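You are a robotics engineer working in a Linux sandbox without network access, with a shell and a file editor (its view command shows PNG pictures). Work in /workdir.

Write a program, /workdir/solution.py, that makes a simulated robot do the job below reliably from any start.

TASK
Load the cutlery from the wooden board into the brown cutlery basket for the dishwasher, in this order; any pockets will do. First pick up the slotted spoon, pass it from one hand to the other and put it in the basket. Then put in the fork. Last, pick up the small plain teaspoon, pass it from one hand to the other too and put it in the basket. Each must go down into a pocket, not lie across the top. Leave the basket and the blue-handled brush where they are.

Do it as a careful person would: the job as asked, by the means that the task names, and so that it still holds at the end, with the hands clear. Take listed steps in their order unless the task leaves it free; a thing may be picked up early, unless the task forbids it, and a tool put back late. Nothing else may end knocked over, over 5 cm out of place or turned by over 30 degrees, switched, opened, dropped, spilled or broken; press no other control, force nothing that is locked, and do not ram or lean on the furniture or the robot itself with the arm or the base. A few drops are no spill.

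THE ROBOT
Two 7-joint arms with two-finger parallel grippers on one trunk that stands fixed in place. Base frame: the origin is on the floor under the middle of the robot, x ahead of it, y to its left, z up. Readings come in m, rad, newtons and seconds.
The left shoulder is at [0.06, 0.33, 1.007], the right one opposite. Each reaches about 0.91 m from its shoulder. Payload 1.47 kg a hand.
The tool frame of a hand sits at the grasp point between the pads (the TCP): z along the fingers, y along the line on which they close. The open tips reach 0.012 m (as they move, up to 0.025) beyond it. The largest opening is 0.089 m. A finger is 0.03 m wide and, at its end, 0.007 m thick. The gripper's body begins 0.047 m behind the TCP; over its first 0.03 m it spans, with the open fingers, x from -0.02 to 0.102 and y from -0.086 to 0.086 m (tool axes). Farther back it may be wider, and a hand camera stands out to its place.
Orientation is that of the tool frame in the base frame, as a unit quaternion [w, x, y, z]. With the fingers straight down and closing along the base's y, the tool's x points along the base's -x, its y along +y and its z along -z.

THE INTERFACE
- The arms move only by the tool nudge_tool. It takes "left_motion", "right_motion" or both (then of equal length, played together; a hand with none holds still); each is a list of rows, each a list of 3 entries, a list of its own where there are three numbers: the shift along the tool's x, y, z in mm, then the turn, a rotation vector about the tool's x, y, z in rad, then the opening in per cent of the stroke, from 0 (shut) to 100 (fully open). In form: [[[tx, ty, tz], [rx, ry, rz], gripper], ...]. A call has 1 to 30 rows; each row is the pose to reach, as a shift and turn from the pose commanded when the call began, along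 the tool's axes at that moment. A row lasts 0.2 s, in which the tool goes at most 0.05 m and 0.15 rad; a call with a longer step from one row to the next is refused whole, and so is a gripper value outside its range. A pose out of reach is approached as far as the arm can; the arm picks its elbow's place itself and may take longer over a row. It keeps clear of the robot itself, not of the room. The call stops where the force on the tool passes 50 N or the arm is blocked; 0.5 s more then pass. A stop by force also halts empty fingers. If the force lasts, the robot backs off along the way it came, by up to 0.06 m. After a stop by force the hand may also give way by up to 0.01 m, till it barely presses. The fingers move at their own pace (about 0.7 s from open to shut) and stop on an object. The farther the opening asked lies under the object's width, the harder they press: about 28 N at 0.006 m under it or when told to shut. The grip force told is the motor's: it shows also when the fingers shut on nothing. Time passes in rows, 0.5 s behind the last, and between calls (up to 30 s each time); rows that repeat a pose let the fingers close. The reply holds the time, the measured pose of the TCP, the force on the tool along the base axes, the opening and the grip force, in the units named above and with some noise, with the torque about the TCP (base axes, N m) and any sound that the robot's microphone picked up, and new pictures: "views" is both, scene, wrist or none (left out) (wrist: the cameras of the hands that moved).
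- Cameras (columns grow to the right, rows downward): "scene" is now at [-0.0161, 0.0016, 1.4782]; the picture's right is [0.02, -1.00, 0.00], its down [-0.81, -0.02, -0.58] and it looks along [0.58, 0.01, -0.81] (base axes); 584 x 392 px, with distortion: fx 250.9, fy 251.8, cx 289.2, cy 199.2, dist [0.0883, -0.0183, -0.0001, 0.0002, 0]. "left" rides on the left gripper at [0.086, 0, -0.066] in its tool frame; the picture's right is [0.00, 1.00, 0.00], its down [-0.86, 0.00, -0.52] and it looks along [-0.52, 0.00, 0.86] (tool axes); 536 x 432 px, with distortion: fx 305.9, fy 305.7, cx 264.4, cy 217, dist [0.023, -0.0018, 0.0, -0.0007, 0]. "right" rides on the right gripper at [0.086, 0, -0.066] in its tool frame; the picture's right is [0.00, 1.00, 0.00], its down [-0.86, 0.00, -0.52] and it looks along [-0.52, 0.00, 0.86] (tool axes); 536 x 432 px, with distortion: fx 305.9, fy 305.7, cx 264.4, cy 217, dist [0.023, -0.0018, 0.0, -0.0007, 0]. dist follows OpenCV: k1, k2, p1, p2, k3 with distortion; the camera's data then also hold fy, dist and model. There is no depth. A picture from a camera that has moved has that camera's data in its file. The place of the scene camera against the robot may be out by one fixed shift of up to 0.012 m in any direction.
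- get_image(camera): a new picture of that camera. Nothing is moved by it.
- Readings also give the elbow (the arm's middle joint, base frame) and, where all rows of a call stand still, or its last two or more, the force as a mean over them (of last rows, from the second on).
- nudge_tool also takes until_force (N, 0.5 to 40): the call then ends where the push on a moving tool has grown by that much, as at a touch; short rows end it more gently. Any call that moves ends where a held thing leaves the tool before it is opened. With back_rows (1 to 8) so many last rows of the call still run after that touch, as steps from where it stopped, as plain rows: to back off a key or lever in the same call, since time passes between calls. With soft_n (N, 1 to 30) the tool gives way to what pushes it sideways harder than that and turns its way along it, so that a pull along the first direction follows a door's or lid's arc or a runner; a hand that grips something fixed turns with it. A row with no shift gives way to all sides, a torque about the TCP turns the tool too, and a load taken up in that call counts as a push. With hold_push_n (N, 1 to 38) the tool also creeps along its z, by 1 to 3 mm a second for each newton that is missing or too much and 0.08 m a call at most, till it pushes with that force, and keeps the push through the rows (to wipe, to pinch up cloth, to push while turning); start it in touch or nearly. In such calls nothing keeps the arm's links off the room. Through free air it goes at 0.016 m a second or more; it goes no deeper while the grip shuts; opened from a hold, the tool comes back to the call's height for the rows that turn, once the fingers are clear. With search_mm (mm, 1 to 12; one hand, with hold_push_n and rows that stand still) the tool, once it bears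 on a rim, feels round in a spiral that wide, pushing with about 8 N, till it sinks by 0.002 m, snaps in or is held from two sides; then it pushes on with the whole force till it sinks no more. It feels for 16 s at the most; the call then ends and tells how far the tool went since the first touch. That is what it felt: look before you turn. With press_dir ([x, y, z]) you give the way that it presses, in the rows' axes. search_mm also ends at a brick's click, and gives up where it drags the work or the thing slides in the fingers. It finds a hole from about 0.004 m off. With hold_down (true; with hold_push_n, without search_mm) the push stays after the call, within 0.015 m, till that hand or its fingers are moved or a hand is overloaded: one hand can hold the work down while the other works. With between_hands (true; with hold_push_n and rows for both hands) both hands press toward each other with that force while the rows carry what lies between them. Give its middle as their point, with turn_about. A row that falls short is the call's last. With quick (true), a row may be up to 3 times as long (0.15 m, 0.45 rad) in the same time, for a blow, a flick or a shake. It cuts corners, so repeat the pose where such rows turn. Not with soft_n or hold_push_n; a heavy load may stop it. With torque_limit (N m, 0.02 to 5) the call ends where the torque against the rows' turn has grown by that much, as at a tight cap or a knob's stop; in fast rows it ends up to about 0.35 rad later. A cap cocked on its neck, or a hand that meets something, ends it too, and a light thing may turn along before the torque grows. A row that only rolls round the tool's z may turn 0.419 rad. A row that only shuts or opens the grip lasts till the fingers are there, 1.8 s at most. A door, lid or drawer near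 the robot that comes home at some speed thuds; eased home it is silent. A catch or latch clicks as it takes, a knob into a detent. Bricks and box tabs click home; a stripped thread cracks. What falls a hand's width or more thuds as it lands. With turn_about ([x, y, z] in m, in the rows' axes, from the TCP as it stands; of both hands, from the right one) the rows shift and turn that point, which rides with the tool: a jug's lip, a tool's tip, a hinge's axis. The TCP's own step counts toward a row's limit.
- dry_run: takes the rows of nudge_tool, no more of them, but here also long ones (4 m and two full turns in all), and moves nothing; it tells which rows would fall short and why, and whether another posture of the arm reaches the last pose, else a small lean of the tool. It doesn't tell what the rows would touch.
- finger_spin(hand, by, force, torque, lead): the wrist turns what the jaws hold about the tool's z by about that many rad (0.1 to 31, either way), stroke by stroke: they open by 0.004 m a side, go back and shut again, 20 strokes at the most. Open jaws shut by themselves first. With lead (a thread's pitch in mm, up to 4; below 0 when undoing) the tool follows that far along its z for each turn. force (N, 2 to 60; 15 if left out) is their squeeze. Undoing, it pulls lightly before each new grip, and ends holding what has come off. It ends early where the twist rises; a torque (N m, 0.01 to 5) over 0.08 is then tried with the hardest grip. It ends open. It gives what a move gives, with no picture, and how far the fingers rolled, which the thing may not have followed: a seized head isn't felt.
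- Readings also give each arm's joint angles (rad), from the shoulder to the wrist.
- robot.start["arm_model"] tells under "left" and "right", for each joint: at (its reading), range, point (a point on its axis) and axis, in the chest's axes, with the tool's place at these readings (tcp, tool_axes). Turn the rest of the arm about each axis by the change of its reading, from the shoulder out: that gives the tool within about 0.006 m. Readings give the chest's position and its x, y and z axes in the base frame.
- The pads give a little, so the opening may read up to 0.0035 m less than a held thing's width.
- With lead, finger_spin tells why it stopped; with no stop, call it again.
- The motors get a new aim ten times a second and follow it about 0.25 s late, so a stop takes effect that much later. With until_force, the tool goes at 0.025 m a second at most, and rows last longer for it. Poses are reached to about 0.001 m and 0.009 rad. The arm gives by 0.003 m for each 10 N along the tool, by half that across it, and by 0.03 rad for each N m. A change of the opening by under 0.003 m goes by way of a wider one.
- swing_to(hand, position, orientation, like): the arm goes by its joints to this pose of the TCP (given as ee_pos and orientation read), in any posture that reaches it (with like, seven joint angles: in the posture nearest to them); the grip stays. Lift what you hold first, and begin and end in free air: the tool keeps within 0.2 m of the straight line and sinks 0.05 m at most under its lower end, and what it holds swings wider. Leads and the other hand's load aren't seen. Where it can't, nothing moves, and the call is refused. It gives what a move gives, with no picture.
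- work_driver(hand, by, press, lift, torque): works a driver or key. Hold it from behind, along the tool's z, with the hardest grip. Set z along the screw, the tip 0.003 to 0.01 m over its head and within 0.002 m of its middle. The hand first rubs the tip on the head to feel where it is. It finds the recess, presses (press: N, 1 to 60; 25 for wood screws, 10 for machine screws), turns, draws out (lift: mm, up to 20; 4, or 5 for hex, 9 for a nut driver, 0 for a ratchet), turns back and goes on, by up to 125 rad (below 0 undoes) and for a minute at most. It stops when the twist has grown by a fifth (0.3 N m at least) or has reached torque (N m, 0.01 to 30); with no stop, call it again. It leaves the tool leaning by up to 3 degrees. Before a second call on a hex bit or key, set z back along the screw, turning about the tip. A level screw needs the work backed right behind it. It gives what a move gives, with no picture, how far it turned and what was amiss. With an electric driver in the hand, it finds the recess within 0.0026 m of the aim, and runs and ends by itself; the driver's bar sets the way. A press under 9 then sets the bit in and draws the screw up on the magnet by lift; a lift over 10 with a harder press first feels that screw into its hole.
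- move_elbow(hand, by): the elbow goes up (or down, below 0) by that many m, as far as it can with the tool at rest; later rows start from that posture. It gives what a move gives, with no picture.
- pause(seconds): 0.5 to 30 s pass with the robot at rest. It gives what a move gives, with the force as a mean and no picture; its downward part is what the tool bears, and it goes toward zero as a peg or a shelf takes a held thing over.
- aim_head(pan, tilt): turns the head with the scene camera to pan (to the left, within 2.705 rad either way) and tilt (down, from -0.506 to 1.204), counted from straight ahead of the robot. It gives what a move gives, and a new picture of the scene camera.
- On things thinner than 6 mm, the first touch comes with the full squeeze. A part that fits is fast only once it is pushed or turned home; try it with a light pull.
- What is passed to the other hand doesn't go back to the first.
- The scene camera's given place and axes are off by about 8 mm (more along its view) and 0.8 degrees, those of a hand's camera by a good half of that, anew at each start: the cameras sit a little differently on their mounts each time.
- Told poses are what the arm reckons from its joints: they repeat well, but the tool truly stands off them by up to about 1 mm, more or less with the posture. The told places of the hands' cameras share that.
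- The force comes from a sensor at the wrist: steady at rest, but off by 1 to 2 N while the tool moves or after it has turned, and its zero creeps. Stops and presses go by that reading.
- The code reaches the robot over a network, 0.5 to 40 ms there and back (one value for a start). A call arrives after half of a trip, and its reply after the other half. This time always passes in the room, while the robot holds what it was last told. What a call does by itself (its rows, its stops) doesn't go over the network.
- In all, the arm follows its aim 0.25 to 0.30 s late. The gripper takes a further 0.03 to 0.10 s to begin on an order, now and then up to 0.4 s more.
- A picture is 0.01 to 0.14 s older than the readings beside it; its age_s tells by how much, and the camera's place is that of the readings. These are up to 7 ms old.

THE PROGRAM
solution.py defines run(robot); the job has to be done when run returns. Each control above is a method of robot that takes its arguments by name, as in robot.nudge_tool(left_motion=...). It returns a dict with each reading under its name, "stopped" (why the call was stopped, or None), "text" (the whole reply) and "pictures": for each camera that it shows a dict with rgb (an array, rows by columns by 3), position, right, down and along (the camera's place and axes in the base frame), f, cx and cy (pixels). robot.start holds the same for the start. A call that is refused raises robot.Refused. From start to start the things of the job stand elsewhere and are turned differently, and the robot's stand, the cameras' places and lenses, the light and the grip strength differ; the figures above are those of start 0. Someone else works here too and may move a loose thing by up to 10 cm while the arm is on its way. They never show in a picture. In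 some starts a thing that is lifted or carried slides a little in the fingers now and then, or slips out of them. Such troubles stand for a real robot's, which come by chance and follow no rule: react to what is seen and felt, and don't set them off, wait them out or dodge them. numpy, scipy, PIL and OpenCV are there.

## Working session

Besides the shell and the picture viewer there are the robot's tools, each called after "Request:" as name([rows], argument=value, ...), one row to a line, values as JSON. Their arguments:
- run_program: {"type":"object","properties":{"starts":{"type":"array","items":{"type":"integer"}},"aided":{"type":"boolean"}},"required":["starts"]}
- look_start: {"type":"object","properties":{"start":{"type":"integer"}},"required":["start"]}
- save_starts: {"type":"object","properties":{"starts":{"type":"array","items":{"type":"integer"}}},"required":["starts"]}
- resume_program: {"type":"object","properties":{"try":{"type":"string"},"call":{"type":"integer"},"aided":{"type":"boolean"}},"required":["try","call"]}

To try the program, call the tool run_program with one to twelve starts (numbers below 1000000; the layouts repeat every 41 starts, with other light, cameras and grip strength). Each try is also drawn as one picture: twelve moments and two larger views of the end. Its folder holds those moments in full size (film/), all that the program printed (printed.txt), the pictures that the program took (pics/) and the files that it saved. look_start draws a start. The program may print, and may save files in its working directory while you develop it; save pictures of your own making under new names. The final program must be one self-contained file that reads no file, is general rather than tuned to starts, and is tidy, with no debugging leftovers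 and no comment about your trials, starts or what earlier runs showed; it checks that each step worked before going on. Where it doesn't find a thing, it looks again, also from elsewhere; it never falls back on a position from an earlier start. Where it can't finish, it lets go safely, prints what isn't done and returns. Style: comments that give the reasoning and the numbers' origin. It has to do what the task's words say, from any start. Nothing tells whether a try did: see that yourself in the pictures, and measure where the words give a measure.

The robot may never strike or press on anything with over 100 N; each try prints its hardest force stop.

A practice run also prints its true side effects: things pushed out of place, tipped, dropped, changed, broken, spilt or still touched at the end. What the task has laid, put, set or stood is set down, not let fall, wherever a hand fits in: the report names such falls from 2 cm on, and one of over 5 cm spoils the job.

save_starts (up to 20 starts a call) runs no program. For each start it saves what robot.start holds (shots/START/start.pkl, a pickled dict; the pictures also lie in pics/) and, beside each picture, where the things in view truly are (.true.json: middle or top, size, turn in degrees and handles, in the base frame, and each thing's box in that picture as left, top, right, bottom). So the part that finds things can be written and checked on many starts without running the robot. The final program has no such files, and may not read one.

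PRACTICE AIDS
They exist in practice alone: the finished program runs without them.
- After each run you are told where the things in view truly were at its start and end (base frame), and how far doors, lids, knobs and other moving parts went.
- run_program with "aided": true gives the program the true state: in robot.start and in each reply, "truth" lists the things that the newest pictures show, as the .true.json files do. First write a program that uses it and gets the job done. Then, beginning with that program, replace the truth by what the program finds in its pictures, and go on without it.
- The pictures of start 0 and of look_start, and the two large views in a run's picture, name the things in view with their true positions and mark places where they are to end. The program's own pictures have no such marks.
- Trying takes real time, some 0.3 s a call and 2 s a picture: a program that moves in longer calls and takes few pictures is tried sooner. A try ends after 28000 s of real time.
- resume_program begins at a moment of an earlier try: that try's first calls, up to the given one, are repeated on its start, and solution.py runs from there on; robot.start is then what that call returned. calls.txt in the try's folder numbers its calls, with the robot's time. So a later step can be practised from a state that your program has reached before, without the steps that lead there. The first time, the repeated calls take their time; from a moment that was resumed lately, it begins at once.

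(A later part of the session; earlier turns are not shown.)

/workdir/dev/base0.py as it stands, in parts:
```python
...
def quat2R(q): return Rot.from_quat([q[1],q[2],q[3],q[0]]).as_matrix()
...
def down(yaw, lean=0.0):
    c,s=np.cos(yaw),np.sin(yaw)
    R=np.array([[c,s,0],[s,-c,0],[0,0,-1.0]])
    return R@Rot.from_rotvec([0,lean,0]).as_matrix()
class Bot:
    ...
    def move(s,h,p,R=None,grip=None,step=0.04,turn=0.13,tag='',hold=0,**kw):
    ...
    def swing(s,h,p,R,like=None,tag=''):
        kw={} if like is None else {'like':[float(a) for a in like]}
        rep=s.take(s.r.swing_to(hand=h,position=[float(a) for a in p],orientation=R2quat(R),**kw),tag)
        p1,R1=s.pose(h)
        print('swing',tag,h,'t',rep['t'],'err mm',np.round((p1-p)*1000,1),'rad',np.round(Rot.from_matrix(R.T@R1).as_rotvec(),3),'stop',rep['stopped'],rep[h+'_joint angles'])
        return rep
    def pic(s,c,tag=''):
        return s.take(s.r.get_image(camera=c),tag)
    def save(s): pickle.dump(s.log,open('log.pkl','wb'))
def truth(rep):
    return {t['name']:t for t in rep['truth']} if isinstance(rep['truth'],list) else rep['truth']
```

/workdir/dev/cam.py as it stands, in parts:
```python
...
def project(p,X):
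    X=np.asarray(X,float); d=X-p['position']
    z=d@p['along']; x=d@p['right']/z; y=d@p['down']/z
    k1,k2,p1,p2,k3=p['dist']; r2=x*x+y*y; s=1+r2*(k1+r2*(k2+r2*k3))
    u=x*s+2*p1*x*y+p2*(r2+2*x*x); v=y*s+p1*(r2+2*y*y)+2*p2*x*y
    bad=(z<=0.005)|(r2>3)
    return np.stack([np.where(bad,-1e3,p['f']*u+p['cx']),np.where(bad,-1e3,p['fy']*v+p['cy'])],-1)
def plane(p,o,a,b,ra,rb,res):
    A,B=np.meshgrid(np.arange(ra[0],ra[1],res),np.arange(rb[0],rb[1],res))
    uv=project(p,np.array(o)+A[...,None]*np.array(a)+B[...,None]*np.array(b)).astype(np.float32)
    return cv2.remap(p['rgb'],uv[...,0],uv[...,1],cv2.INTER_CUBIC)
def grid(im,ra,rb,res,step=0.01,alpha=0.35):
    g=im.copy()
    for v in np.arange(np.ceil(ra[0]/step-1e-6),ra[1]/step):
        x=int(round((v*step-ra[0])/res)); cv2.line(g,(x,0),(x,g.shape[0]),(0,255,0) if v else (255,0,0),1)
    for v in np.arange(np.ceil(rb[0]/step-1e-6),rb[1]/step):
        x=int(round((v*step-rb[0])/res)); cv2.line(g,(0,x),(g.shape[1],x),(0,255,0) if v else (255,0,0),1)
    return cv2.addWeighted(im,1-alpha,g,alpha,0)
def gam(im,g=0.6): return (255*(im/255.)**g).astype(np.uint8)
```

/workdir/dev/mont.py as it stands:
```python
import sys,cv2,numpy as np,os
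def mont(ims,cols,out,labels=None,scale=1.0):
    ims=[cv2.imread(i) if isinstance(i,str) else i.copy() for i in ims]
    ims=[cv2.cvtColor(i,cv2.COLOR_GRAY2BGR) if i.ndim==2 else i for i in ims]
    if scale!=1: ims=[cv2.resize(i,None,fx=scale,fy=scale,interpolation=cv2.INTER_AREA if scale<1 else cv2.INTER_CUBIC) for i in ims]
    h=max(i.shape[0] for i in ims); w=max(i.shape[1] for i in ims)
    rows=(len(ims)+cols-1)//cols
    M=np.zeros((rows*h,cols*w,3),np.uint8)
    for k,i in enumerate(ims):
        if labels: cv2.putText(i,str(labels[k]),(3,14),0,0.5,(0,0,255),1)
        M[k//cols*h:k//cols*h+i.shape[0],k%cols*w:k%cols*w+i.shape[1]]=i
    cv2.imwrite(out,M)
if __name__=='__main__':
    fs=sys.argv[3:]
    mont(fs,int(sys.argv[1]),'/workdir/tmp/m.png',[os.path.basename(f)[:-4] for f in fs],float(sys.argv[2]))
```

View /workdir/tmp/m.png

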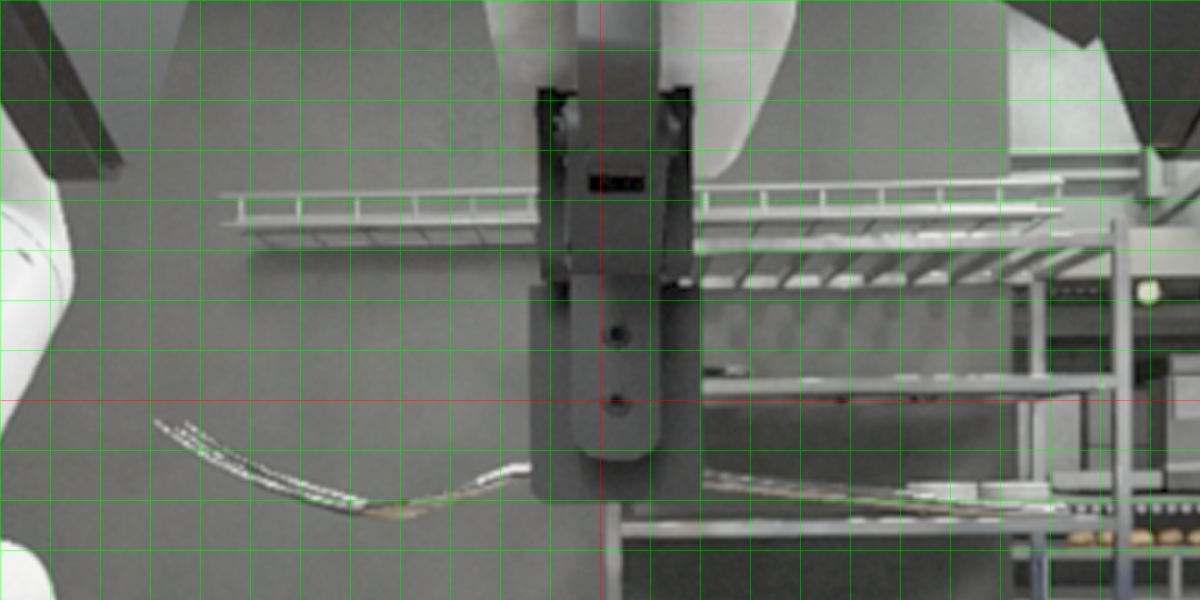

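```bash
cd /workdir && cat dev/base0.py > solution.py; cat >> solution.py <<'EOF'
Rz=lambda a: Rot.from_rotvec([0,0,a]).as_matrix()
def run(robot):
    b=Bot(robot)
    T=truth(robot.start)
    try:
        b.swing('left',[0.5,0.06,1.10],down(np.pi/2,-0.9))
        for name,off in [('teaspoon',0.0),('slotted spoon',0.0)]:
            c=np.array(T[name]['centre']); yaw=np.radians(T[name]['yaw']); R=down(yaw)
            g=c+off*R[:,0]
            b.swing('right',[g[0],g[1],1.05],R)
            b.move('right',g+[0,0,0.10]-0.04*R[:,0],R,grip=100,hold=2,tag=name+' over',views='wrist')
            b.move('right',[g[0],g[1],0.915],R,grip=35,tag='low')
            r=b.move('right',[g[0],g[1],0.895],R,step=0.003,until_force=3,tag='touch')
            z=r['right_ee_pos'][2]
            b.move('right',[g[0],g[1],z+0.001],R,tag='back',views='wrist')
            r=b.move('right',[g[0],g[1],z+0.001],R,grip=0,hold=3,tag='shut',views='wrist'); print(r['right_grasp_force'])
            b.move('right',[g[0],g[1],1.0],R,tag='lift',views='wrist')
            b.move('right',[0.5,-0.08,1.07],down(0),tag='show')
            b.pic('left',name+' side')
            b.move('right',[0.5,-0.08,1.07],down(0)@Rot.from_rotvec([0.3,0,0]).as_matrix(),tag='show')
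            b.pic('left',name+' side')
            b.move('right',[g[0],g[1],1.0],R,tag='lift',views='wrist')
            b.move('right',[g[0],g[1],z+0.002],R,tag='put')
            b.move('right',[g[0],g[1],z+0.002],R,grip=35,hold=2,tag='open')
            b.move('right',[g[0],g[1],1.0],R,tag='lift')
        P=np.array([0.45,-0.1,1.15])
        b.move('right',[0.45,-0.2,1.15],None,grip=8)
        for flip in (0,1):
            b.swing('left',[0.45,0.2,1.25],down(np.pi/2,-0.5))
            R0=down(-np.pi/2,-0.78)   # x down and to the right
            u=R0[:,0]; n=-R0[:,2]
            b.swing('right',P,R0@Rz(np.pi*flip))
            for roll in (0,np.pi/2,-np.pi/2,np.pi):
                RL=np.column_stack([n,np.cross(u,n),u])@Rz(roll)
                try:
                    b.swing('left',P-0.018*n-0.2*u,RL,tag=f'flip {flip} roll {roll:.1f}')
                except robot.Refused as e:
                    print('refused',e); continue
                for gr in (100,40):
                    rows=[[[0,0,d],[0,0,0],gr] for d in (100,110,120,130,135,140,145,150,155,160)]
                    print(gr,robot.dry_run(left_motion=rows)['text'])
                b.move('left',P-0.018*n-0.055*u,RL,grip=40,step=0.02,tag='near',views='both')
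                b.move('left',P-0.018*n-0.2*u,RL,tag='away')
    finally:
        b.save()
EOF
```

```text
(no output)
```

Request:
run_program(starts=[0], aided=true)

```text
start 0: the program ran to its end; ended at 113 s after 76 calls; force stops 0; side effects: none; picture: runs/004_start0/film.png
truly, at the start (base frame, m): slotted spoon middle [0.456, -0.289, 0.89], turned -34.0 degrees; cutlery basket middle [0.55, 0.15, 0.934], turned 146.0 degrees; fork middle [0.441, -0.189, 0.89], turned 0.0 degrees; teaspoon middle [0.57, -0.409, 0.887], turned 0.0 degrees
truly, at the end (base frame, m): slotted spoon middle [0.452, -0.285, 0.89], turned -34.0 degrees; cutlery basket middle [0.55, 0.15, 0.934], turned 146.0 degrees; fork middle [0.441, -0.189, 0.89], turned 0.0 degrees; teaspoon middle [0.57, -0.409, 0.887], turned 0.0 degrees; large wooden board middle [0.59, -0.399, 0.874], turned -90.0 degrees
truly, parts that move: right bench cupboard door turns from 0 (shut) to 108 (open) degrees: 0 at the start, 0 to 0 on the way, 0 at the end
t t 71.2 err mm [ 0.4  0.4 -0.2] rad [-0.001 -0.003  0.003] stop None F [-0.3, -0.3, 0.1] w 0.0357
away left t 72.6 err mm [-1.7  0.3  0.8] rad [0.    0.006 0.   ] stop None F [-0.3, -0.3, 0.2] w 0.0357
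swing flip 0 roll 3.1 left t 75.1 err mm [0.5 0.7 0.4] rad [-0.001 -0.002 -0.001] stop None [0.171, -0.169, 0.072, 1.58, 0.777, 1.511, 1.857]
100 every row is in reach
40 every row is in reach
near left t 77.3 err mm [-1.1 -0.7  0.3] rad [0.001 0.001 0.001] stop None F [0.1, -0.4, 0.2] w 0.0357
away left t 78.7 err mm [ 0.4  0.4 -0.8] rad [-0.003 -0.002  0.001] stop None F [0.1, -0.4, 0.0] w 0.0357
swing  left t 80.5 err mm [ 0.5 -1.1 -0.9] rad [ 0.005 -0.002  0.002] stop None [0.063, -0.171, -0.042, 1.503, 0.506, 1.775, 1.703]
swing  right t 84.2 err mm [ 0.5 -0.2  0. ] rad [ 0.001 -0.001  0.002] stop None [1.436, -0.611, -0.934, 2.065, 0.215, 1.066, -1.138]
swing flip 1 roll 0.0 left t 88.5 err mm [ 0.3 -0.7 -0.3] rad [0.004 0.    0.   ] stop None [0.353, -0.173, -0.077, 1.587, 0.742, 1.485, -1.265]
100 every row is in reach
40 every row is in reach
near left t 91.4 err mm [-0.8  0.9  0.6] rad [-0.001 -0.003 -0.001] stop None F [0.0, -0.1, 0.1] w 0.0357
away left t 92.8 err mm [ 0.6  0.7 -1. ] rad [-0.003  0.002  0.   ] stop None F [0.2, -0.5, 0.0] w 0.0357
swing flip 1 roll 1.6 left t 95.2 err mm [1.  0.3 0.1] rad [-0.    -0.001 -0.002] stop None [1.169, -0.251, -0.73, 1.6, 0.548, 1.388, -2.723]
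100 every row is in reach
40 every row is in reach
near left t 97.5 err mm [-0.7  0.6 -0.5] rad [-0.002 -0.002 -0.004] stop None F [0.0, 0.2, 0.3] w 0.0357
away left t 98.9 err mm [-0.1 -0.1 -0.3] rad [0.001 0.002 0.006] stop None F [0.0, 0.0, 0.0] w 0.0357
swing flip 1 roll -1.6 left t 103.0 err mm [0.2 0.3 0.4] rad [-0.001  0.004  0.002] stop None [0.297, -0.171, -0.031, 1.583, 0.752, 1.496, 0.298]
100 every row is in reach
40 every row is in reach
near left t 105.2 err mm [-1.1  0.2 -0.2] rad [ 0.    -0.003  0.003] stop None F [-0.1, -0.3, 0.6] w 0.0357
away left t 106.6 err mm [ 1.2  0.3 -0.8] rad [-0.001 -0.    -0.004] stop None F [0.1, -0.5, 0.0] w 0.0357
swing flip 1 roll 3.1 left t 109.1 err mm [0.4 0.4 0.3] rad [-0.001  0.003  0.001] stop None [0.202, -0.169, 0.047, 1.576, 0.766, 1.51, 1.864]
100 every row is in reach
40 every row is in reach
near left t 111.3 err mm [-0.7 -0.9  0.5] rad [ 0.002 -0.006  0.002] stop None F [0.0, -0.2, 0.3] w 0.0357
away left t 112.7 err mm [ 0.7 -0.  -0.8] rad [-0.    -0.    -0.004] stop None F [0.1, -0.2, -0.2] w 0.0357
```

```bash
cd /workdir/runs/004_start0; grep -E '^(shut|touch|100|40|near|refused)' printed.txt | cut -c1-150 | sed 's/rad \[[^]]*\]//' | head -18; cd ../../dev;  python3 -c "
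from cam import *
from base0 import *
from mont import mont
L=pickle.load(open('../runs/004_start0/log.pkl','rb'))
ims=[];near=[]
for i,(t,r) in enumerate(L):
    if t.endswith('side'):
        st=L[i-1][1]; p=r['pictures']['left']
        o=np.array(st['right_ee_pos']);R=quat2R(st['right_orientation'])
        im=plane(p,o,R[:,0],R[:,2],(-0.11,0.11),(-0.03,0.05),0.00028)
        ims.append(grid(gam(im),(-0.11,0.11),(-0.03,0.05),0.00028)[:,:,::-1])
    if t=='near': near+=[r['pictures']['left']['rgb'][:,:,::-1],r['pictures']['right']['rgb'][:,:,::-1]]
mont(ims,2,'../tmp/a.png'); mont(near[:4]+near[8:12],4,'../tmp/b.png',scale=0.7)
mont(['../tmp/a.png','../tmp/b.png'],1,'../tmp/m.png')
"
```

```text
touch right t 12.7 err mm [ 0.1  0.1 10.1]  stop stopped in row 6 (right hand): the force on the tool changed by as much as was
shut right t 14.8 err mm [ 0.2 -0.1 -0.1]  stop None F [0.0, 0.1, -0.1] w 0.0068
touch right t 33.7 err mm [ 0.5 -0.1 10. ]  stop stopped in row 6 (right hand): the force on the tool changed by as much as 
shut right t 35.8 err mm [ 0.3  0.3 -0.3]  stop None F [0.0, -0.1, -0.1] w 0.0109
100 every row is in reach
40 every row is in reach
near left t 56.0 err mm [ 0.2 -0.3  0. ]  stop None F [0.2, 0.1, 0.2] w 0.0357
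100 every row is in reach
40 every row is in reach
near left t 62.0 err mm [-0.6  0.1  0.7]  stop None F [0.0, 0.1, 0.1] w 0.0357
100 every row is in reach
40 every row is in reach
near left t 71.2 err mm [ 0.4  0.4 -0.2]  stop None F [-0.3, -0.3, 0.1] w 0.0357
100 every row is in reach
40 every row is in reach
near left t 77.3 err mm [-1.1 -0.7  0.3]  stop None F [0.1, -0.4, 0.2] w 0.0357
100 every row is in reach
40 every row is in reachTraceback (most recent call last):
  File "<string>", line 13, in <module>
    if t=='near': near+=[r['pictures']['left']['rgb'][:,:,::-1],r['pictures']['right']['rgb'][:,:,::-1]]
                                                                ~~~~~~~~~~~~~^^^^^^^^^
KeyError: 'right'
```

View /workdir/tmp/m.png

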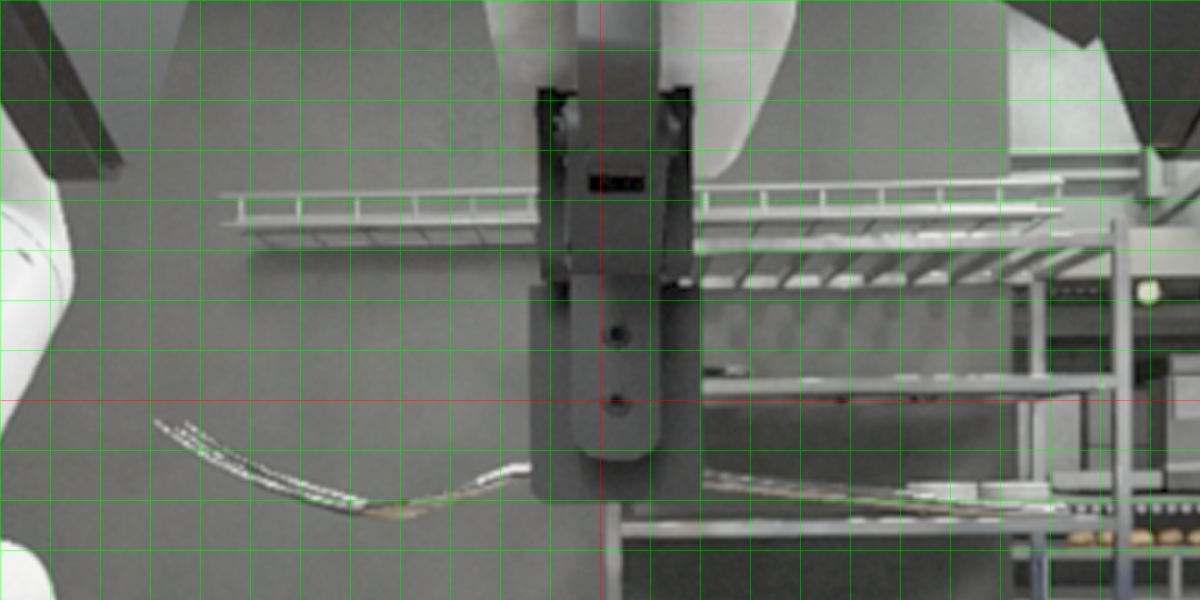

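```bash
cd /workdir/dev;  python3 -c "
from cam import *
from base0 import *
from mont import mont
L=pickle.load(open('../runs/004_start0/log.pkl','rb'))
ims=[];near=[]
for i,(t,r) in enumerate(L):
    if t.endswith('side'):
        st=L[i-1][1]; p=r['pictures']['left']
        o=np.array(st['right_ee_pos']);R=quat2R(st['right_orientation'])
        im=plane(p,o,R[:,0],R[:,2],(-0.11,0.11),(-0.03,0.05),0.00028)
        ims.append(grid(gam(im),(-0.11,0.11),(-0.03,0.05),0.00028)[:,:,::-1])
    if t=='near': near+=[r['pictures']['scene']['rgb'][:200,150:480,::-1]]
mont(ims,2,'../tmp/a.png'); mont([near[i] for i in (0,1,4,5)],4,'../tmp/b.png',scale=1.19)
a=cv2.imread('../tmp/a.png');b=cv2.imread('../tmp/b.png');w=min(a.shape[1],b.shape[1])
cv2.imwrite('../tmp/m.png',np.vstack([a[:,:w],b[:,:w]]))
"
```

```text
(no output)
```

View /workdir/tmp/m.png

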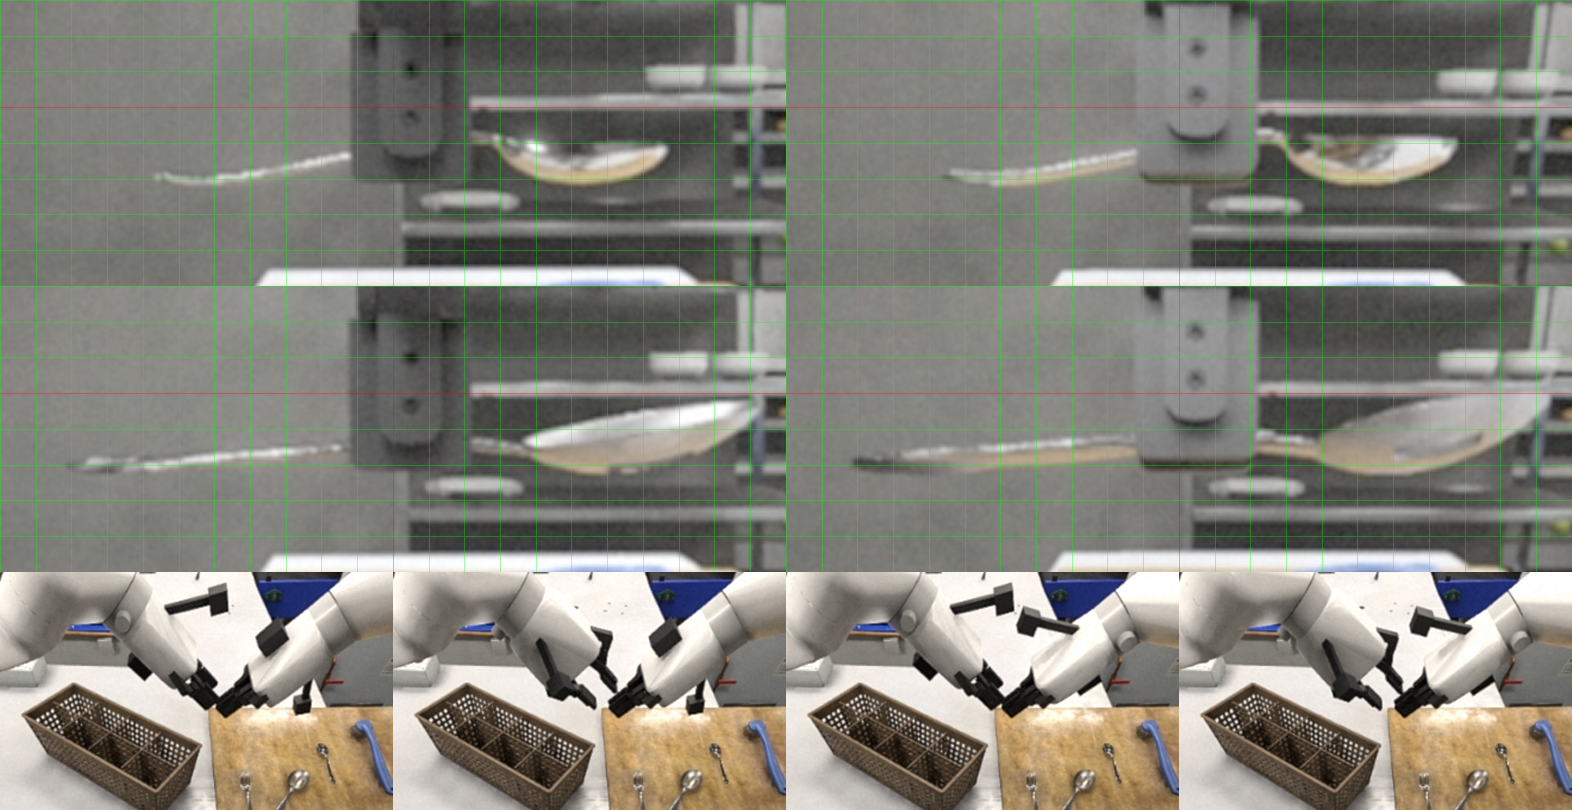

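```bash
cd /workdir && cat dev/base0.py > solution.py; cat >> solution.py <<'EOF'
Rz=lambda a: Rot.from_rotvec([0,0,a]).as_matrix()
Rx=lambda a: Rot.from_rotvec([a,0,0]).as_matrix()
CAM=np.array([0.086,0,-0.066]); AL=np.array([-0.518,0,0.855])
def view(t,dist,R): return np.array(t)-R@AL*dist-R@CAM
def run(robot):
    b=Bot(robot)
    T=truth(robot.start)
    try:
        b.swing('left',[0.35,0.5,1.25],down(np.pi/2))
        t=[0.5,-0.15,0.88]
        for i,(yaw,lean,roll,d,g) in enumerate([(0,0.55,0,0.25,100),(0,0,0,0.25,70),(1.2,0.2,0.3,0.22,50),(2.4,0.5,-0.1,0.3,35),(2.9,0,0,0.22,20),(-1.2,0,0,0.25,10),(-1.2,0.5,-0.4,0.2,0),(-2.2,0.1,0,0.3,100)]):
            R=down(yaw,lean)@Rx(roll)
            b.swing('right',view(t,d+0.05,R),R); b.move('right',view(t,d,R),R,grip=g,hold=4,tag='cal',views='wrist')
        for name in ['teaspoon','slotted spoon','fork']:
            c=np.array(T[name]['centre'])
            for yaw,lean in ((np.pi/2,0.545),(-np.pi/2,0.2),(-np.pi/2,-0.5)):
                R=down(yaw,lean)
                try:
                    b.swing('right',view(c,0.18,R)+[0,0,0.05],R); b.move('right',view(c,0.18,R)+[0,0,0.02*(lean<0)],R,grip=100,hold=2,tag=name,views='wrist')
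                    b.move('right',view(c,0.18,R)+[0,0,0.06],R)
                except robot.Refused as e: print(e)
        P=np.array([0.42,-0.12,1.05])
        b.swing('left',view(P+[0,0,0.09],0.33,down(np.pi/2,-1.03))+[0,0,0.0],down(np.pi/2,-1.03))
        for yaw,g in [(0,10),(-np.pi/2,10),(-np.pi/2,45),(-np.pi/2,100)]:
            b.swing('right',P,down(yaw)); b.move('right',P,down(yaw),grip=g,hold=4); b.pic('left','hand')
        b.swing('right',[0.35,-0.4,1.2],down(0))
        t=[0.52,0.0,0.88]
        for i,(yaw,lean,roll,d,g) in enumerate([(0,0.55,0,0.25,100),(0,0,0,0.25,70),(1.2,0.2,0.2,0.22,50),(2.2,0.3,-0.1,0.3,35),(-1.2,0.5,-0.3,0.22,0),(-2.6,0.1,0,0.3,100)]):
            R=down(yaw,lean)@Rx(roll)
            try:
                b.swing('left',view(t,d+0.05,R),R); b.move('left',view(t,d,R),R,grip=g,hold=4,tag='cal',views='wrist')
            except robot.Refused as e: print(e)
        c=np.array(T['cutlery basket']['centre'])+[0,0,0.066]
        b.swing('left',[0.45,0.15,1.22],down(0))
        for yaw,lean,d,o in [(2.9,0.5,0.32,0),(0,0.545,0.3,0),(2.9,-0.1,0.33,0),(1.57,0.2,0.25,-0.1),(-1.57,0.0,0.3,-0.1),(2.9,-0.5,0.36,0),(0.3,0.545,0.2,-0.1)]:
            R=down(yaw,lean)
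            try:
                b.swing('left',view(c+[0,o,0],d,R)+[0,0,0.03],R); b.move('left',view(c+[0,o,0],d,R),R,hold=2,tag='basket',views='wrist')
            except robot.Refused as e: print(e)
    finally:
        b.save()
EOF
```

```text
(no output)
```

Request:
run_program(starts=[4], aided=true)

```text
start 4: the program ran to its end; ended at 156 s after 82 calls; force stops 0; side effects: none; picture: runs/005_start4/film.png
truly, at the start (base frame, m): slotted spoon middle [0.49, 0.024, 0.89], turned 0.0 degrees; cutlery basket middle [0.486, 0.518, 0.934], turned 169.0 degrees; fork middle [0.525, 0.099, 0.89], turned 169.0 degrees; teaspoon middle [0.57, -0.096, 0.887], turned 0.0 degrees; large wooden board middle [0.59, -0.086, 0.874], turned -90.0 degrees; dish brush middle [0.59, -0.216, 0.9], turned 0.0 degrees
truly, at the end (base frame, m): slotted spoon middle [0.49, 0.024, 0.89], turned 0.0 degrees; cutlery basket middle [0.486, 0.518, 0.934], turned 169.0 degrees; fork middle [0.525, 0.099, 0.89], turned 169.0 degrees; teaspoon middle [0.57, -0.096, 0.887], turned 0.0 degrees; top bench drawer unit drawer middle [0.618, 0.35, 0.744], slid to 0.0 (shut 0.0, open 0.475); dish brush middle [0.59, -0.216, 0.9], turned 0.0 degrees
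truly, parts that move: top bench drawer unit drawer slides from 0 (shut) to 475 (open) mm: 0 at the start, 0 to 0 on the way, 0 at the end
 -0.001] stop None [0.705, 0.848, -0.209, 0.543, -0.005, 1.991, 1.766]
cal left t 113.9 err mm [-0.  -0.6  1. ] rad [ 0.001 -0.006  0.002] stop None F [-0.3, 0.0, -0.3] w 0.0449
swing  left t 115.7 err mm [-0.3 -0.2 -0.5] rad [ 0.001 -0.002  0.   ] stop None [0.908, 0.806, -0.693, 0.421, 0.29, 2.227, 2.677]
cal left t 117.5 err mm [-0.3  0.8 -0.1] rad [-0.001  0.001  0.003] stop None F [-0.3, 0.4, 0.1] w 0.0307
swing  left t 122.4 err mm [-0.2  0.1 -0.1] rad [ 0.001 -0.003  0.005] stop None [-0.019, 0.248, 0.382, 1.642, 0.508, 1.223, -1.1]
cal left t 124.2 err mm [-0.3 -0.5  0.8] rad [-0.001  0.002 -0.006] stop None F [-0.4, 0.1, 0.4] w 0.0
swing  left t 125.7 err mm [ 0.1 -0.   0.2] rad [ 0.001  0.    -0.004] stop None [0.271, 0.339, 0.579, 1.213, -0.086, 1.662, -1.777]
cal left t 127.5 err mm [-0.  -0.  -0.1] rad [-0.005  0.    -0.   ] stop None F [-0.3, -0.2, -0.4] w 0.0888
swing  left t 130.8 err mm [ 0.2  0.8 -0.3] rad [0. 0. 0.] stop None [0.157, -0.033, 0.264, 1.335, 0.009, 1.836, 0.422]
it found no way there; nothing moved
swing  left t 132.5 err mm [-0.2  1.   0.1] rad [ 0. -0.  0.] stop None [0.195, -0.562, -0.522, 1.92, -0.108, 1.197, -0.318]
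basket left t 133.7 err mm [ 0.5 -1.4 -0.4] rad [ 0.001 -0.005 -0.002] stop None F [-0.2, 0.2, 0.0] w 0.0888
swing  left t 137.3 err mm [ 0.4 -0.1 -0.2] rad [ 0.     0.003 -0.001] stop None [-0.902, -0.218, 0.213, 1.489, 0.127, 1.805, 2.241]
basket left t 138.5 err mm [-0.2  0.3  0. ] rad [-0.002 -0.001  0.002] stop None F [-0.5, 0.0, -0.1] w 0.0888
swing  left t 140.2 err mm [ 0.3 -0.8  0.4] rad [ 0.005  0.003 -0.002] stop None [-0.164, -0.094, 0.045, 1.539, -0.199, 1.676, 1.429]
basket left t 141.4 err mm [-0.4  0.5 -0.3] rad [-0.007 -0.     0.004] stop None F [-0.4, 0.1, -0.3] w 0.0888
swing  left t 145.6 err mm [-0.2 -0.1 -0.3] rad [ 0.    -0.003 -0.002] stop None [-0.003, -0.042, -0.037, 1.346, -0.005, 1.838, -1.611]
basket left t 146.8 err mm [ 0.   0.5 -0.2] rad [-0.003  0.006  0.006] stop None F [0.1, 0.1, -0.2] w 0.0888
swing  left t 151.0 err mm [ 0.2  0.1 -0.1] rad [-0.002  0.003 -0.003] stop None [-2.019, -0.696, 0.454, 1.967, 0.803, 1.899, 1.459]
basket left t 152.2 err mm [-0.7 -0.2  0.1] rad [ 0.005 -0.004  0.002] stop None F [-0.5, 0.0, -0.3] w 0.0888
swing  left t 154.6 err mm [ 0.5 -0.1 -0.6] rad [ 0.001 -0.002  0.002] stop None [-0.534, -0.719, 0.271, 2.379, 0.206, 0.923, -0.061]
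basket left t 155.8 err mm [-1.1  0.1  0.6] rad [-0.004  0.003 -0.003] stop None F [-0.1, 0.4, -0.3] w 0.0888
```

```bash
cd /workdir/dev; cat > calib.py <<'EOF'
from cam import *
from base0 import *
from mont import mont
from scipy.optimize import least_squares
L=pickle.load(open('../runs/005_start4/log.pkl','rb'))
def rays(p,uv):
    K=np.array([[p['f'],0,p['cx']],[0,p['fy'],p['cy']],[0,0,1]])
    n=cv2.undistortPoints(np.asarray(uv,float).reshape(-1,1,2),K,p['dist']).reshape(-1,2)
    return np.c_[n,np.ones(len(n))]
def fix(p,x):
    A=np.column_stack([p['right'],p['down'],p['along']]); q=dict(p)
    q['position']=p['position']+A@x[:3]; A=A@Rot.from_rotvec(x[3:6]).as_matrix()
    q['right'],q['down'],q['along']=A.T; return q
def hit(p,r,z):
    d=r@np.array([p['right'],p['down'],p['along']]); return p['position']+d*((z-p['position'][2])/d[:,2:3])
if __name__=='__main__':
  out={}
  for h in ('right','left'):
    P=[r['pictures'][h] for t,r in L if t in('cal','teaspoon','fork','slotted spoon') and h in r['pictures']]
    sift=cv2.SIFT_create(contrastThreshold=0.006)
    F=[]
    for p in P:
        res=0.0007; ra=(0.37,0.8); rb=(-0.36,0.19)
        im=plane(p,[0,0,0.88],[1,0,0],[0,1,0],ra,rb,res)
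        f=im.astype(float); m=((f[...,0]-f[...,2])/(f.sum(-1)+30)>0.07).astype(np.uint8); m=cv2.erode(m,np.ones((25,25)))
        k,d=sift.detectAndCompute(cv2.cvtColor(im,cv2.COLOR_RGB2GRAY),m)
        X=np.array([[ra[0]+a.pt[0]*res,rb[0]+a.pt[1]*res,0.88] for a in k])
        F.append((X,d,rays(p,project(p,X))))
    M=[]
    for i in range(len(P)):
        for j in range(i):
            m=cv2.BFMatcher(crossCheck=True).match(F[i][1],F[j][1])
            a=np.array([[x.queryIdx,x.trainIdx] for x in m if x.distance<220 and np.linalg.norm(F[i][0][x.queryIdx]-F[j][0][x.trainIdx])<0.02])
            if len(a)>8: M.append((i,j,F[i][2][a[:,0]],F[j][2][a[:,1]]))
    def res(x):
        Q=[fix(p,x) for p in P]
        return np.concatenate([(hit(Q[i],a,x[6])-hit(Q[j],b,x[6]))[:,:2].ravel() for i,j,a,b in M])*1000
    s=least_squares(res,[0,0,0,0,0,0,0.88],loss='soft_l1',f_scale=0.5,x_scale=0.001)
    print(h,len(M),len(s.fun),np.round(s.x*1000,2),np.median(abs(s.fun)),np.median(abs(res(np.array([0,0,0,0,0,0,.88])))))
    out[h]=s.x
  pickle.dump(out,open('cal4.pkl','wb'))
  for t,r in L[:12]:
    if t=='cal':
        p=r['pictures']['right'];R=quat2R(r['right_orientation']);o=np.array(r['right_ee_pos'])
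        print(np.round(R.T@(p['position']-o),4),np.round(R.T@p['along'],4),p['age_s'])
EOF
python3 calib.py; cat > v1.py <<'EOF'
from calib import *
C=pickle.load(open('cal4.pkl','rb'))
T={'slotted spoon':([0.49,0.024,0.88],0),'fork':([0.525,0.099,0.88],169),'teaspoon':([0.57,-0.096,0.88],0)}
ims=[]
for t,r in L:
    if t in T:
        p=fix(r['pictures']['right'],C['right']); c,y=T[t]; y=np.radians(y)
        if p['along'][2]>-0.99: continue
        u=[np.cos(y),np.sin(y),0]; v=[-u[1],u[0],0]
        ra,rb,rs=(-0.1,0.1),(-0.03,0.03),0.000133
        ims.append(grid(gam(plane(p,np.array(c)+[0,0,0.007],u,v,ra,rb,rs),0.8),ra,rb,rs)[:,:,::-1])
mont(ims,1,'../tmp/m.png')
ims=[]
for i,(t,r) in enumerate(L):
    if t=='hand':
        p=fix(r['pictures']['left'],C['left']); o=L[i-1][1]['right_ee_pos']
        ra,rb,rs=(-0.1,0.13),(-0.27,0.04),0.0006
        ims.append(grid(gam(plane(p,o,[1,0,0],[0,0,-1],ra,rb,rs),0.6),ra,rb,rs,0.02)[:,:,::-1])
mont(ims,4,'../tmp/a.png')
EOF
python3 v1.py
```

```text
right 106 29328 [-5.9000e-01  1.8700e+00  7.5400e+00 -1.3000e+00 -5.6200e+00  2.5600e+00
  8.8041e+02] 0.29371868010319435 3.1420696125900314
left 15 24796 [-1.1600e+00 -7.6000e-01 -8.5600e+00 -5.1000e-01  8.3200e+00 -1.8600e+00
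  8.7967e+02] 0.1934834191866519 1.244920915982127
[ 0.0869  0.0008 -0.0665] [-0.5171  0.0016  0.856 ] 0.032
[ 0.0868  0.0007 -0.0664] [-0.518   0.0009  0.8554] 0.017
[ 0.0858  0.0003 -0.0669] [-5.177e-01  5.000e-04  8.555e-01] 0.022
[ 0.0859 -0.0001 -0.0668] [-0.5173 -0.0015  0.8557] 0.032
[ 0.0859 -0.001  -0.0666] [-0.5173 -0.0016  0.8558] 0.035
```

View /workdir/tmp/m.png

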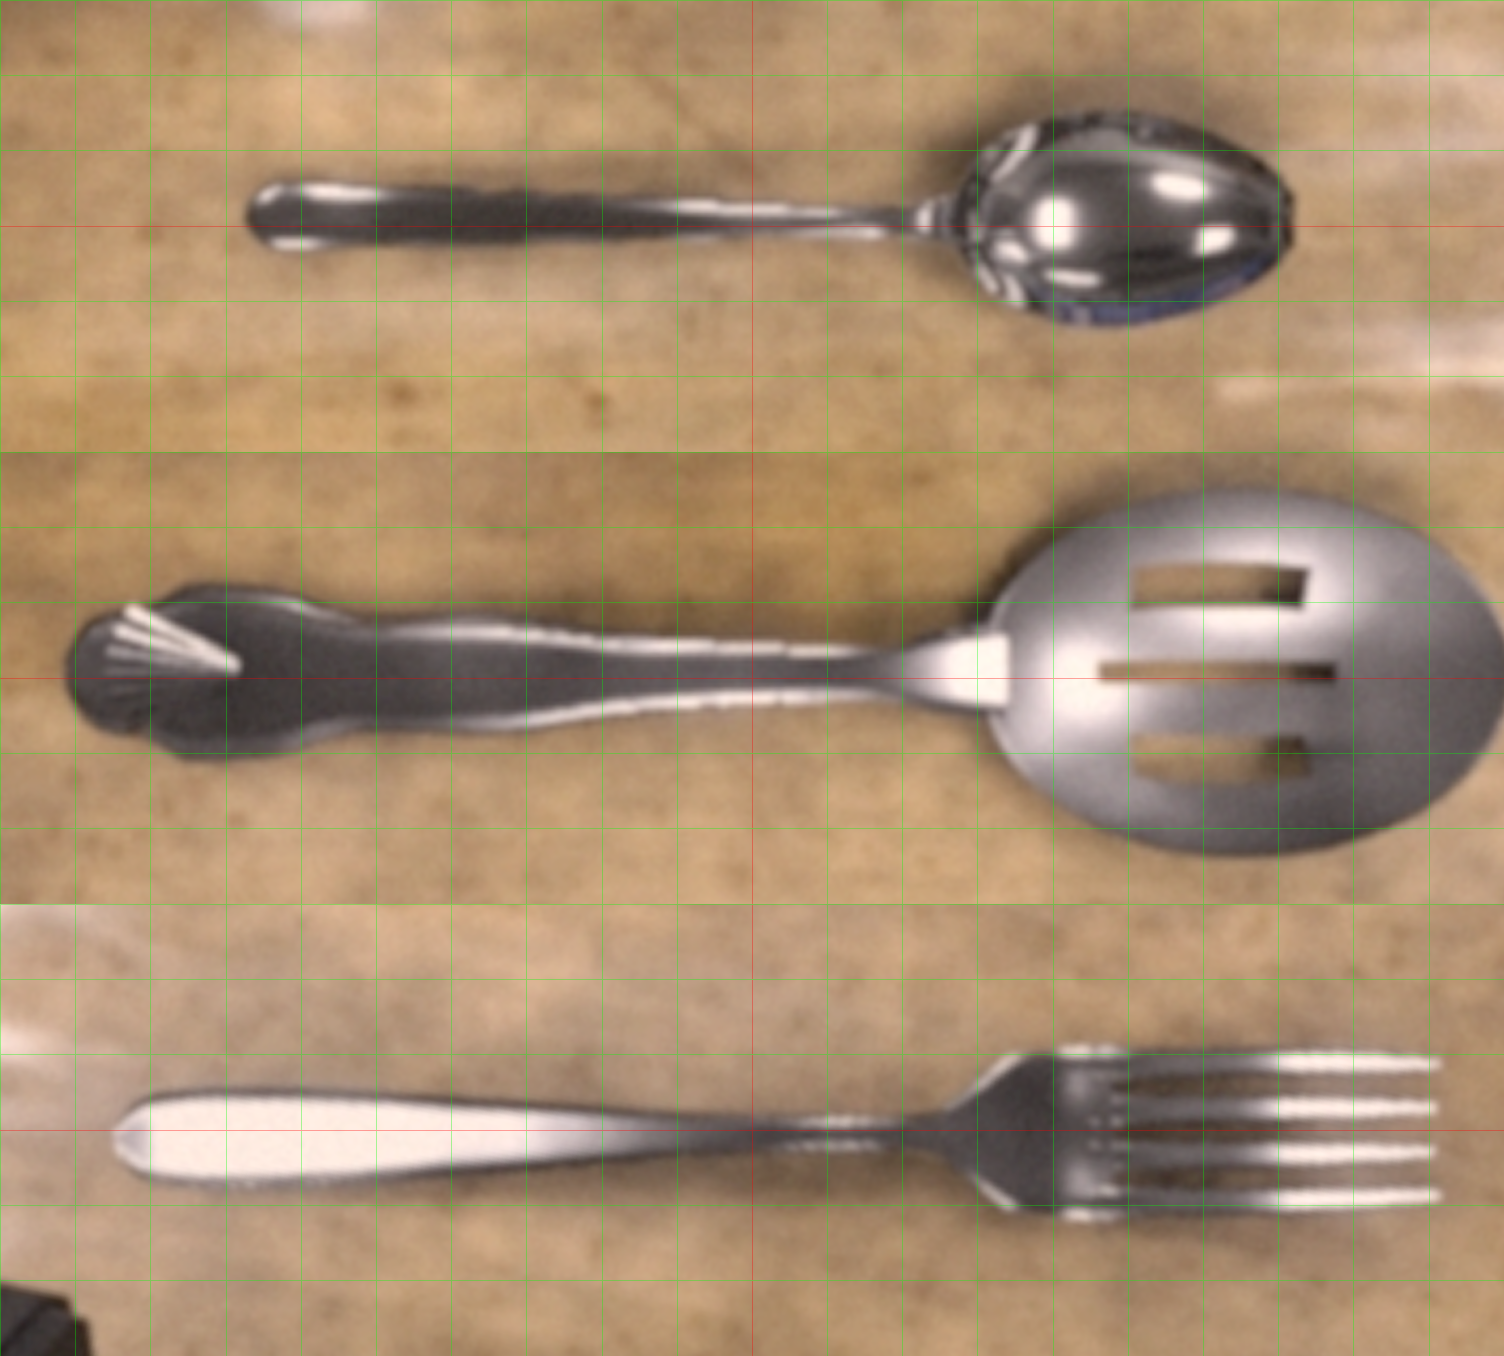

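View /workdir/tmp/a.png

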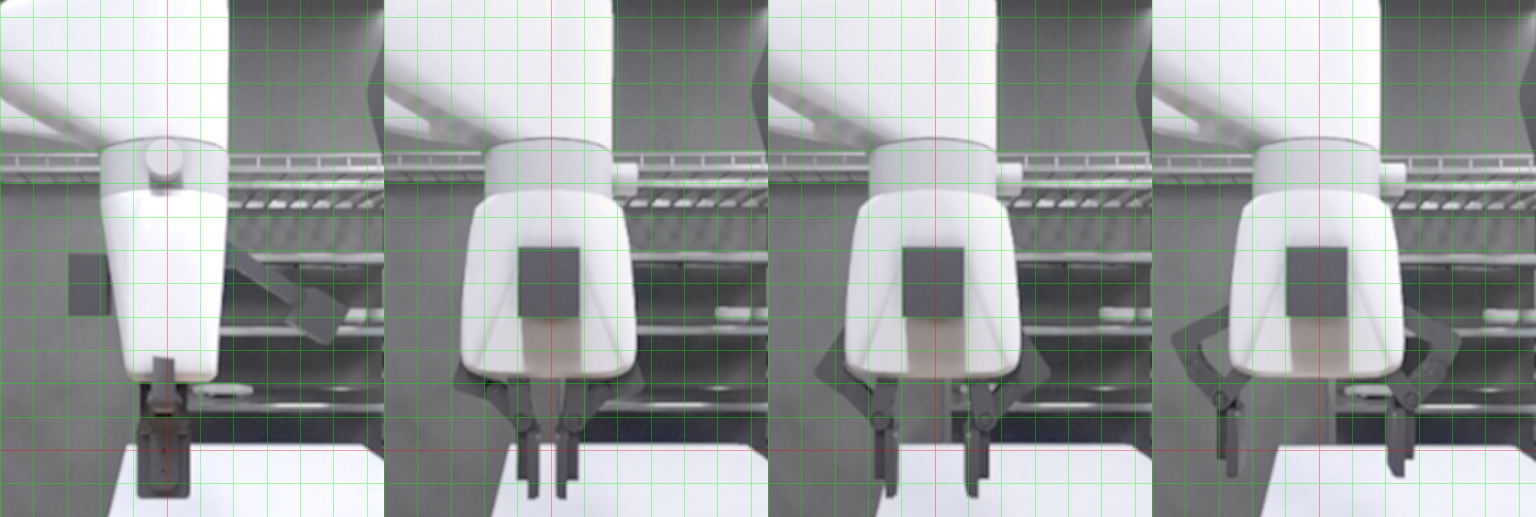

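```bash
cd /workdir/dev; cat > v2.py <<'EOF'
from calib import *
C=pickle.load(open('cal4.pkl','rb'))
ims=[]
y=np.radians(169-90);u=np.array([np.cos(y),np.sin(y),0]); v=np.array([-u[1],u[0],0])
c=np.array([0.486,0.518,1.001])
for t,r in L:
    if t=='basket':
        p=fix(r['pictures']['left'],C['left'])
        d=p['position']-c; print(np.round([d@u,d@v,d[2]],3))
        ra,rb,rs=(-0.22,0.22),(-0.1,0.1),0.00055
        ims.append(grid(gam(plane(p,c,u,v,ra,rb,rs),0.6),ra,rb,rs,0.02,0.2)[:,:,::-1])
mont(ims,2,'../tmp/m.png')
ims=[]
def tip(w): return 0.025
for t,r in L:
    if t=='cal':
      for h in r['pictures']:
        w=r[h+'_grip_width']
        if not(w>0.08 or abs(w-0.045)<0.003) : continue
        p=fix(r['pictures'][h],C[h]); R=quat2R(r[h+'_orientation']);o=np.array(r[h+'_ee_pos'])
        z=0.012 if w>0.08 else 0.0243
        im=cv2.resize(gam(p['rgb']),None,fx=2,fy=2,interpolation=cv2.INTER_CUBIC)
        for s in(-1,1):
            X=np.array([[-0.015,s*w/2,z-0.04],[-0.015,s*w/2,z],[0.015,s*w/2,z],[0.015,s*(w/2+0.006),z],[0.015,s*(w/2+0.006),z-0.04]])
            uv=project(p,o+X@R.T)*2+0.5
            cv2.polylines(im,[np.round(uv*16).astype(np.int32)],False,(255,0,0),1,cv2.LINE_AA,4)
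        im=im[500:800,:,::-1]; a=130 if w>0.08 else 260
        ims.append(np.hstack([im[:,a-30:a+200],im[:,1058-a-200:1058-a+30]]))
mont(ims,3,'../tmp/a.png')
EOF
python3 v2.py
```

```text
[ 0.    -0.001  0.307]
[0.009 0.206 0.269]
[-0.011  0.001  0.241]
[-0.255 -0.049  0.263]
[0.015 0.321 0.182]
[-0.097 -0.017  0.208]
```

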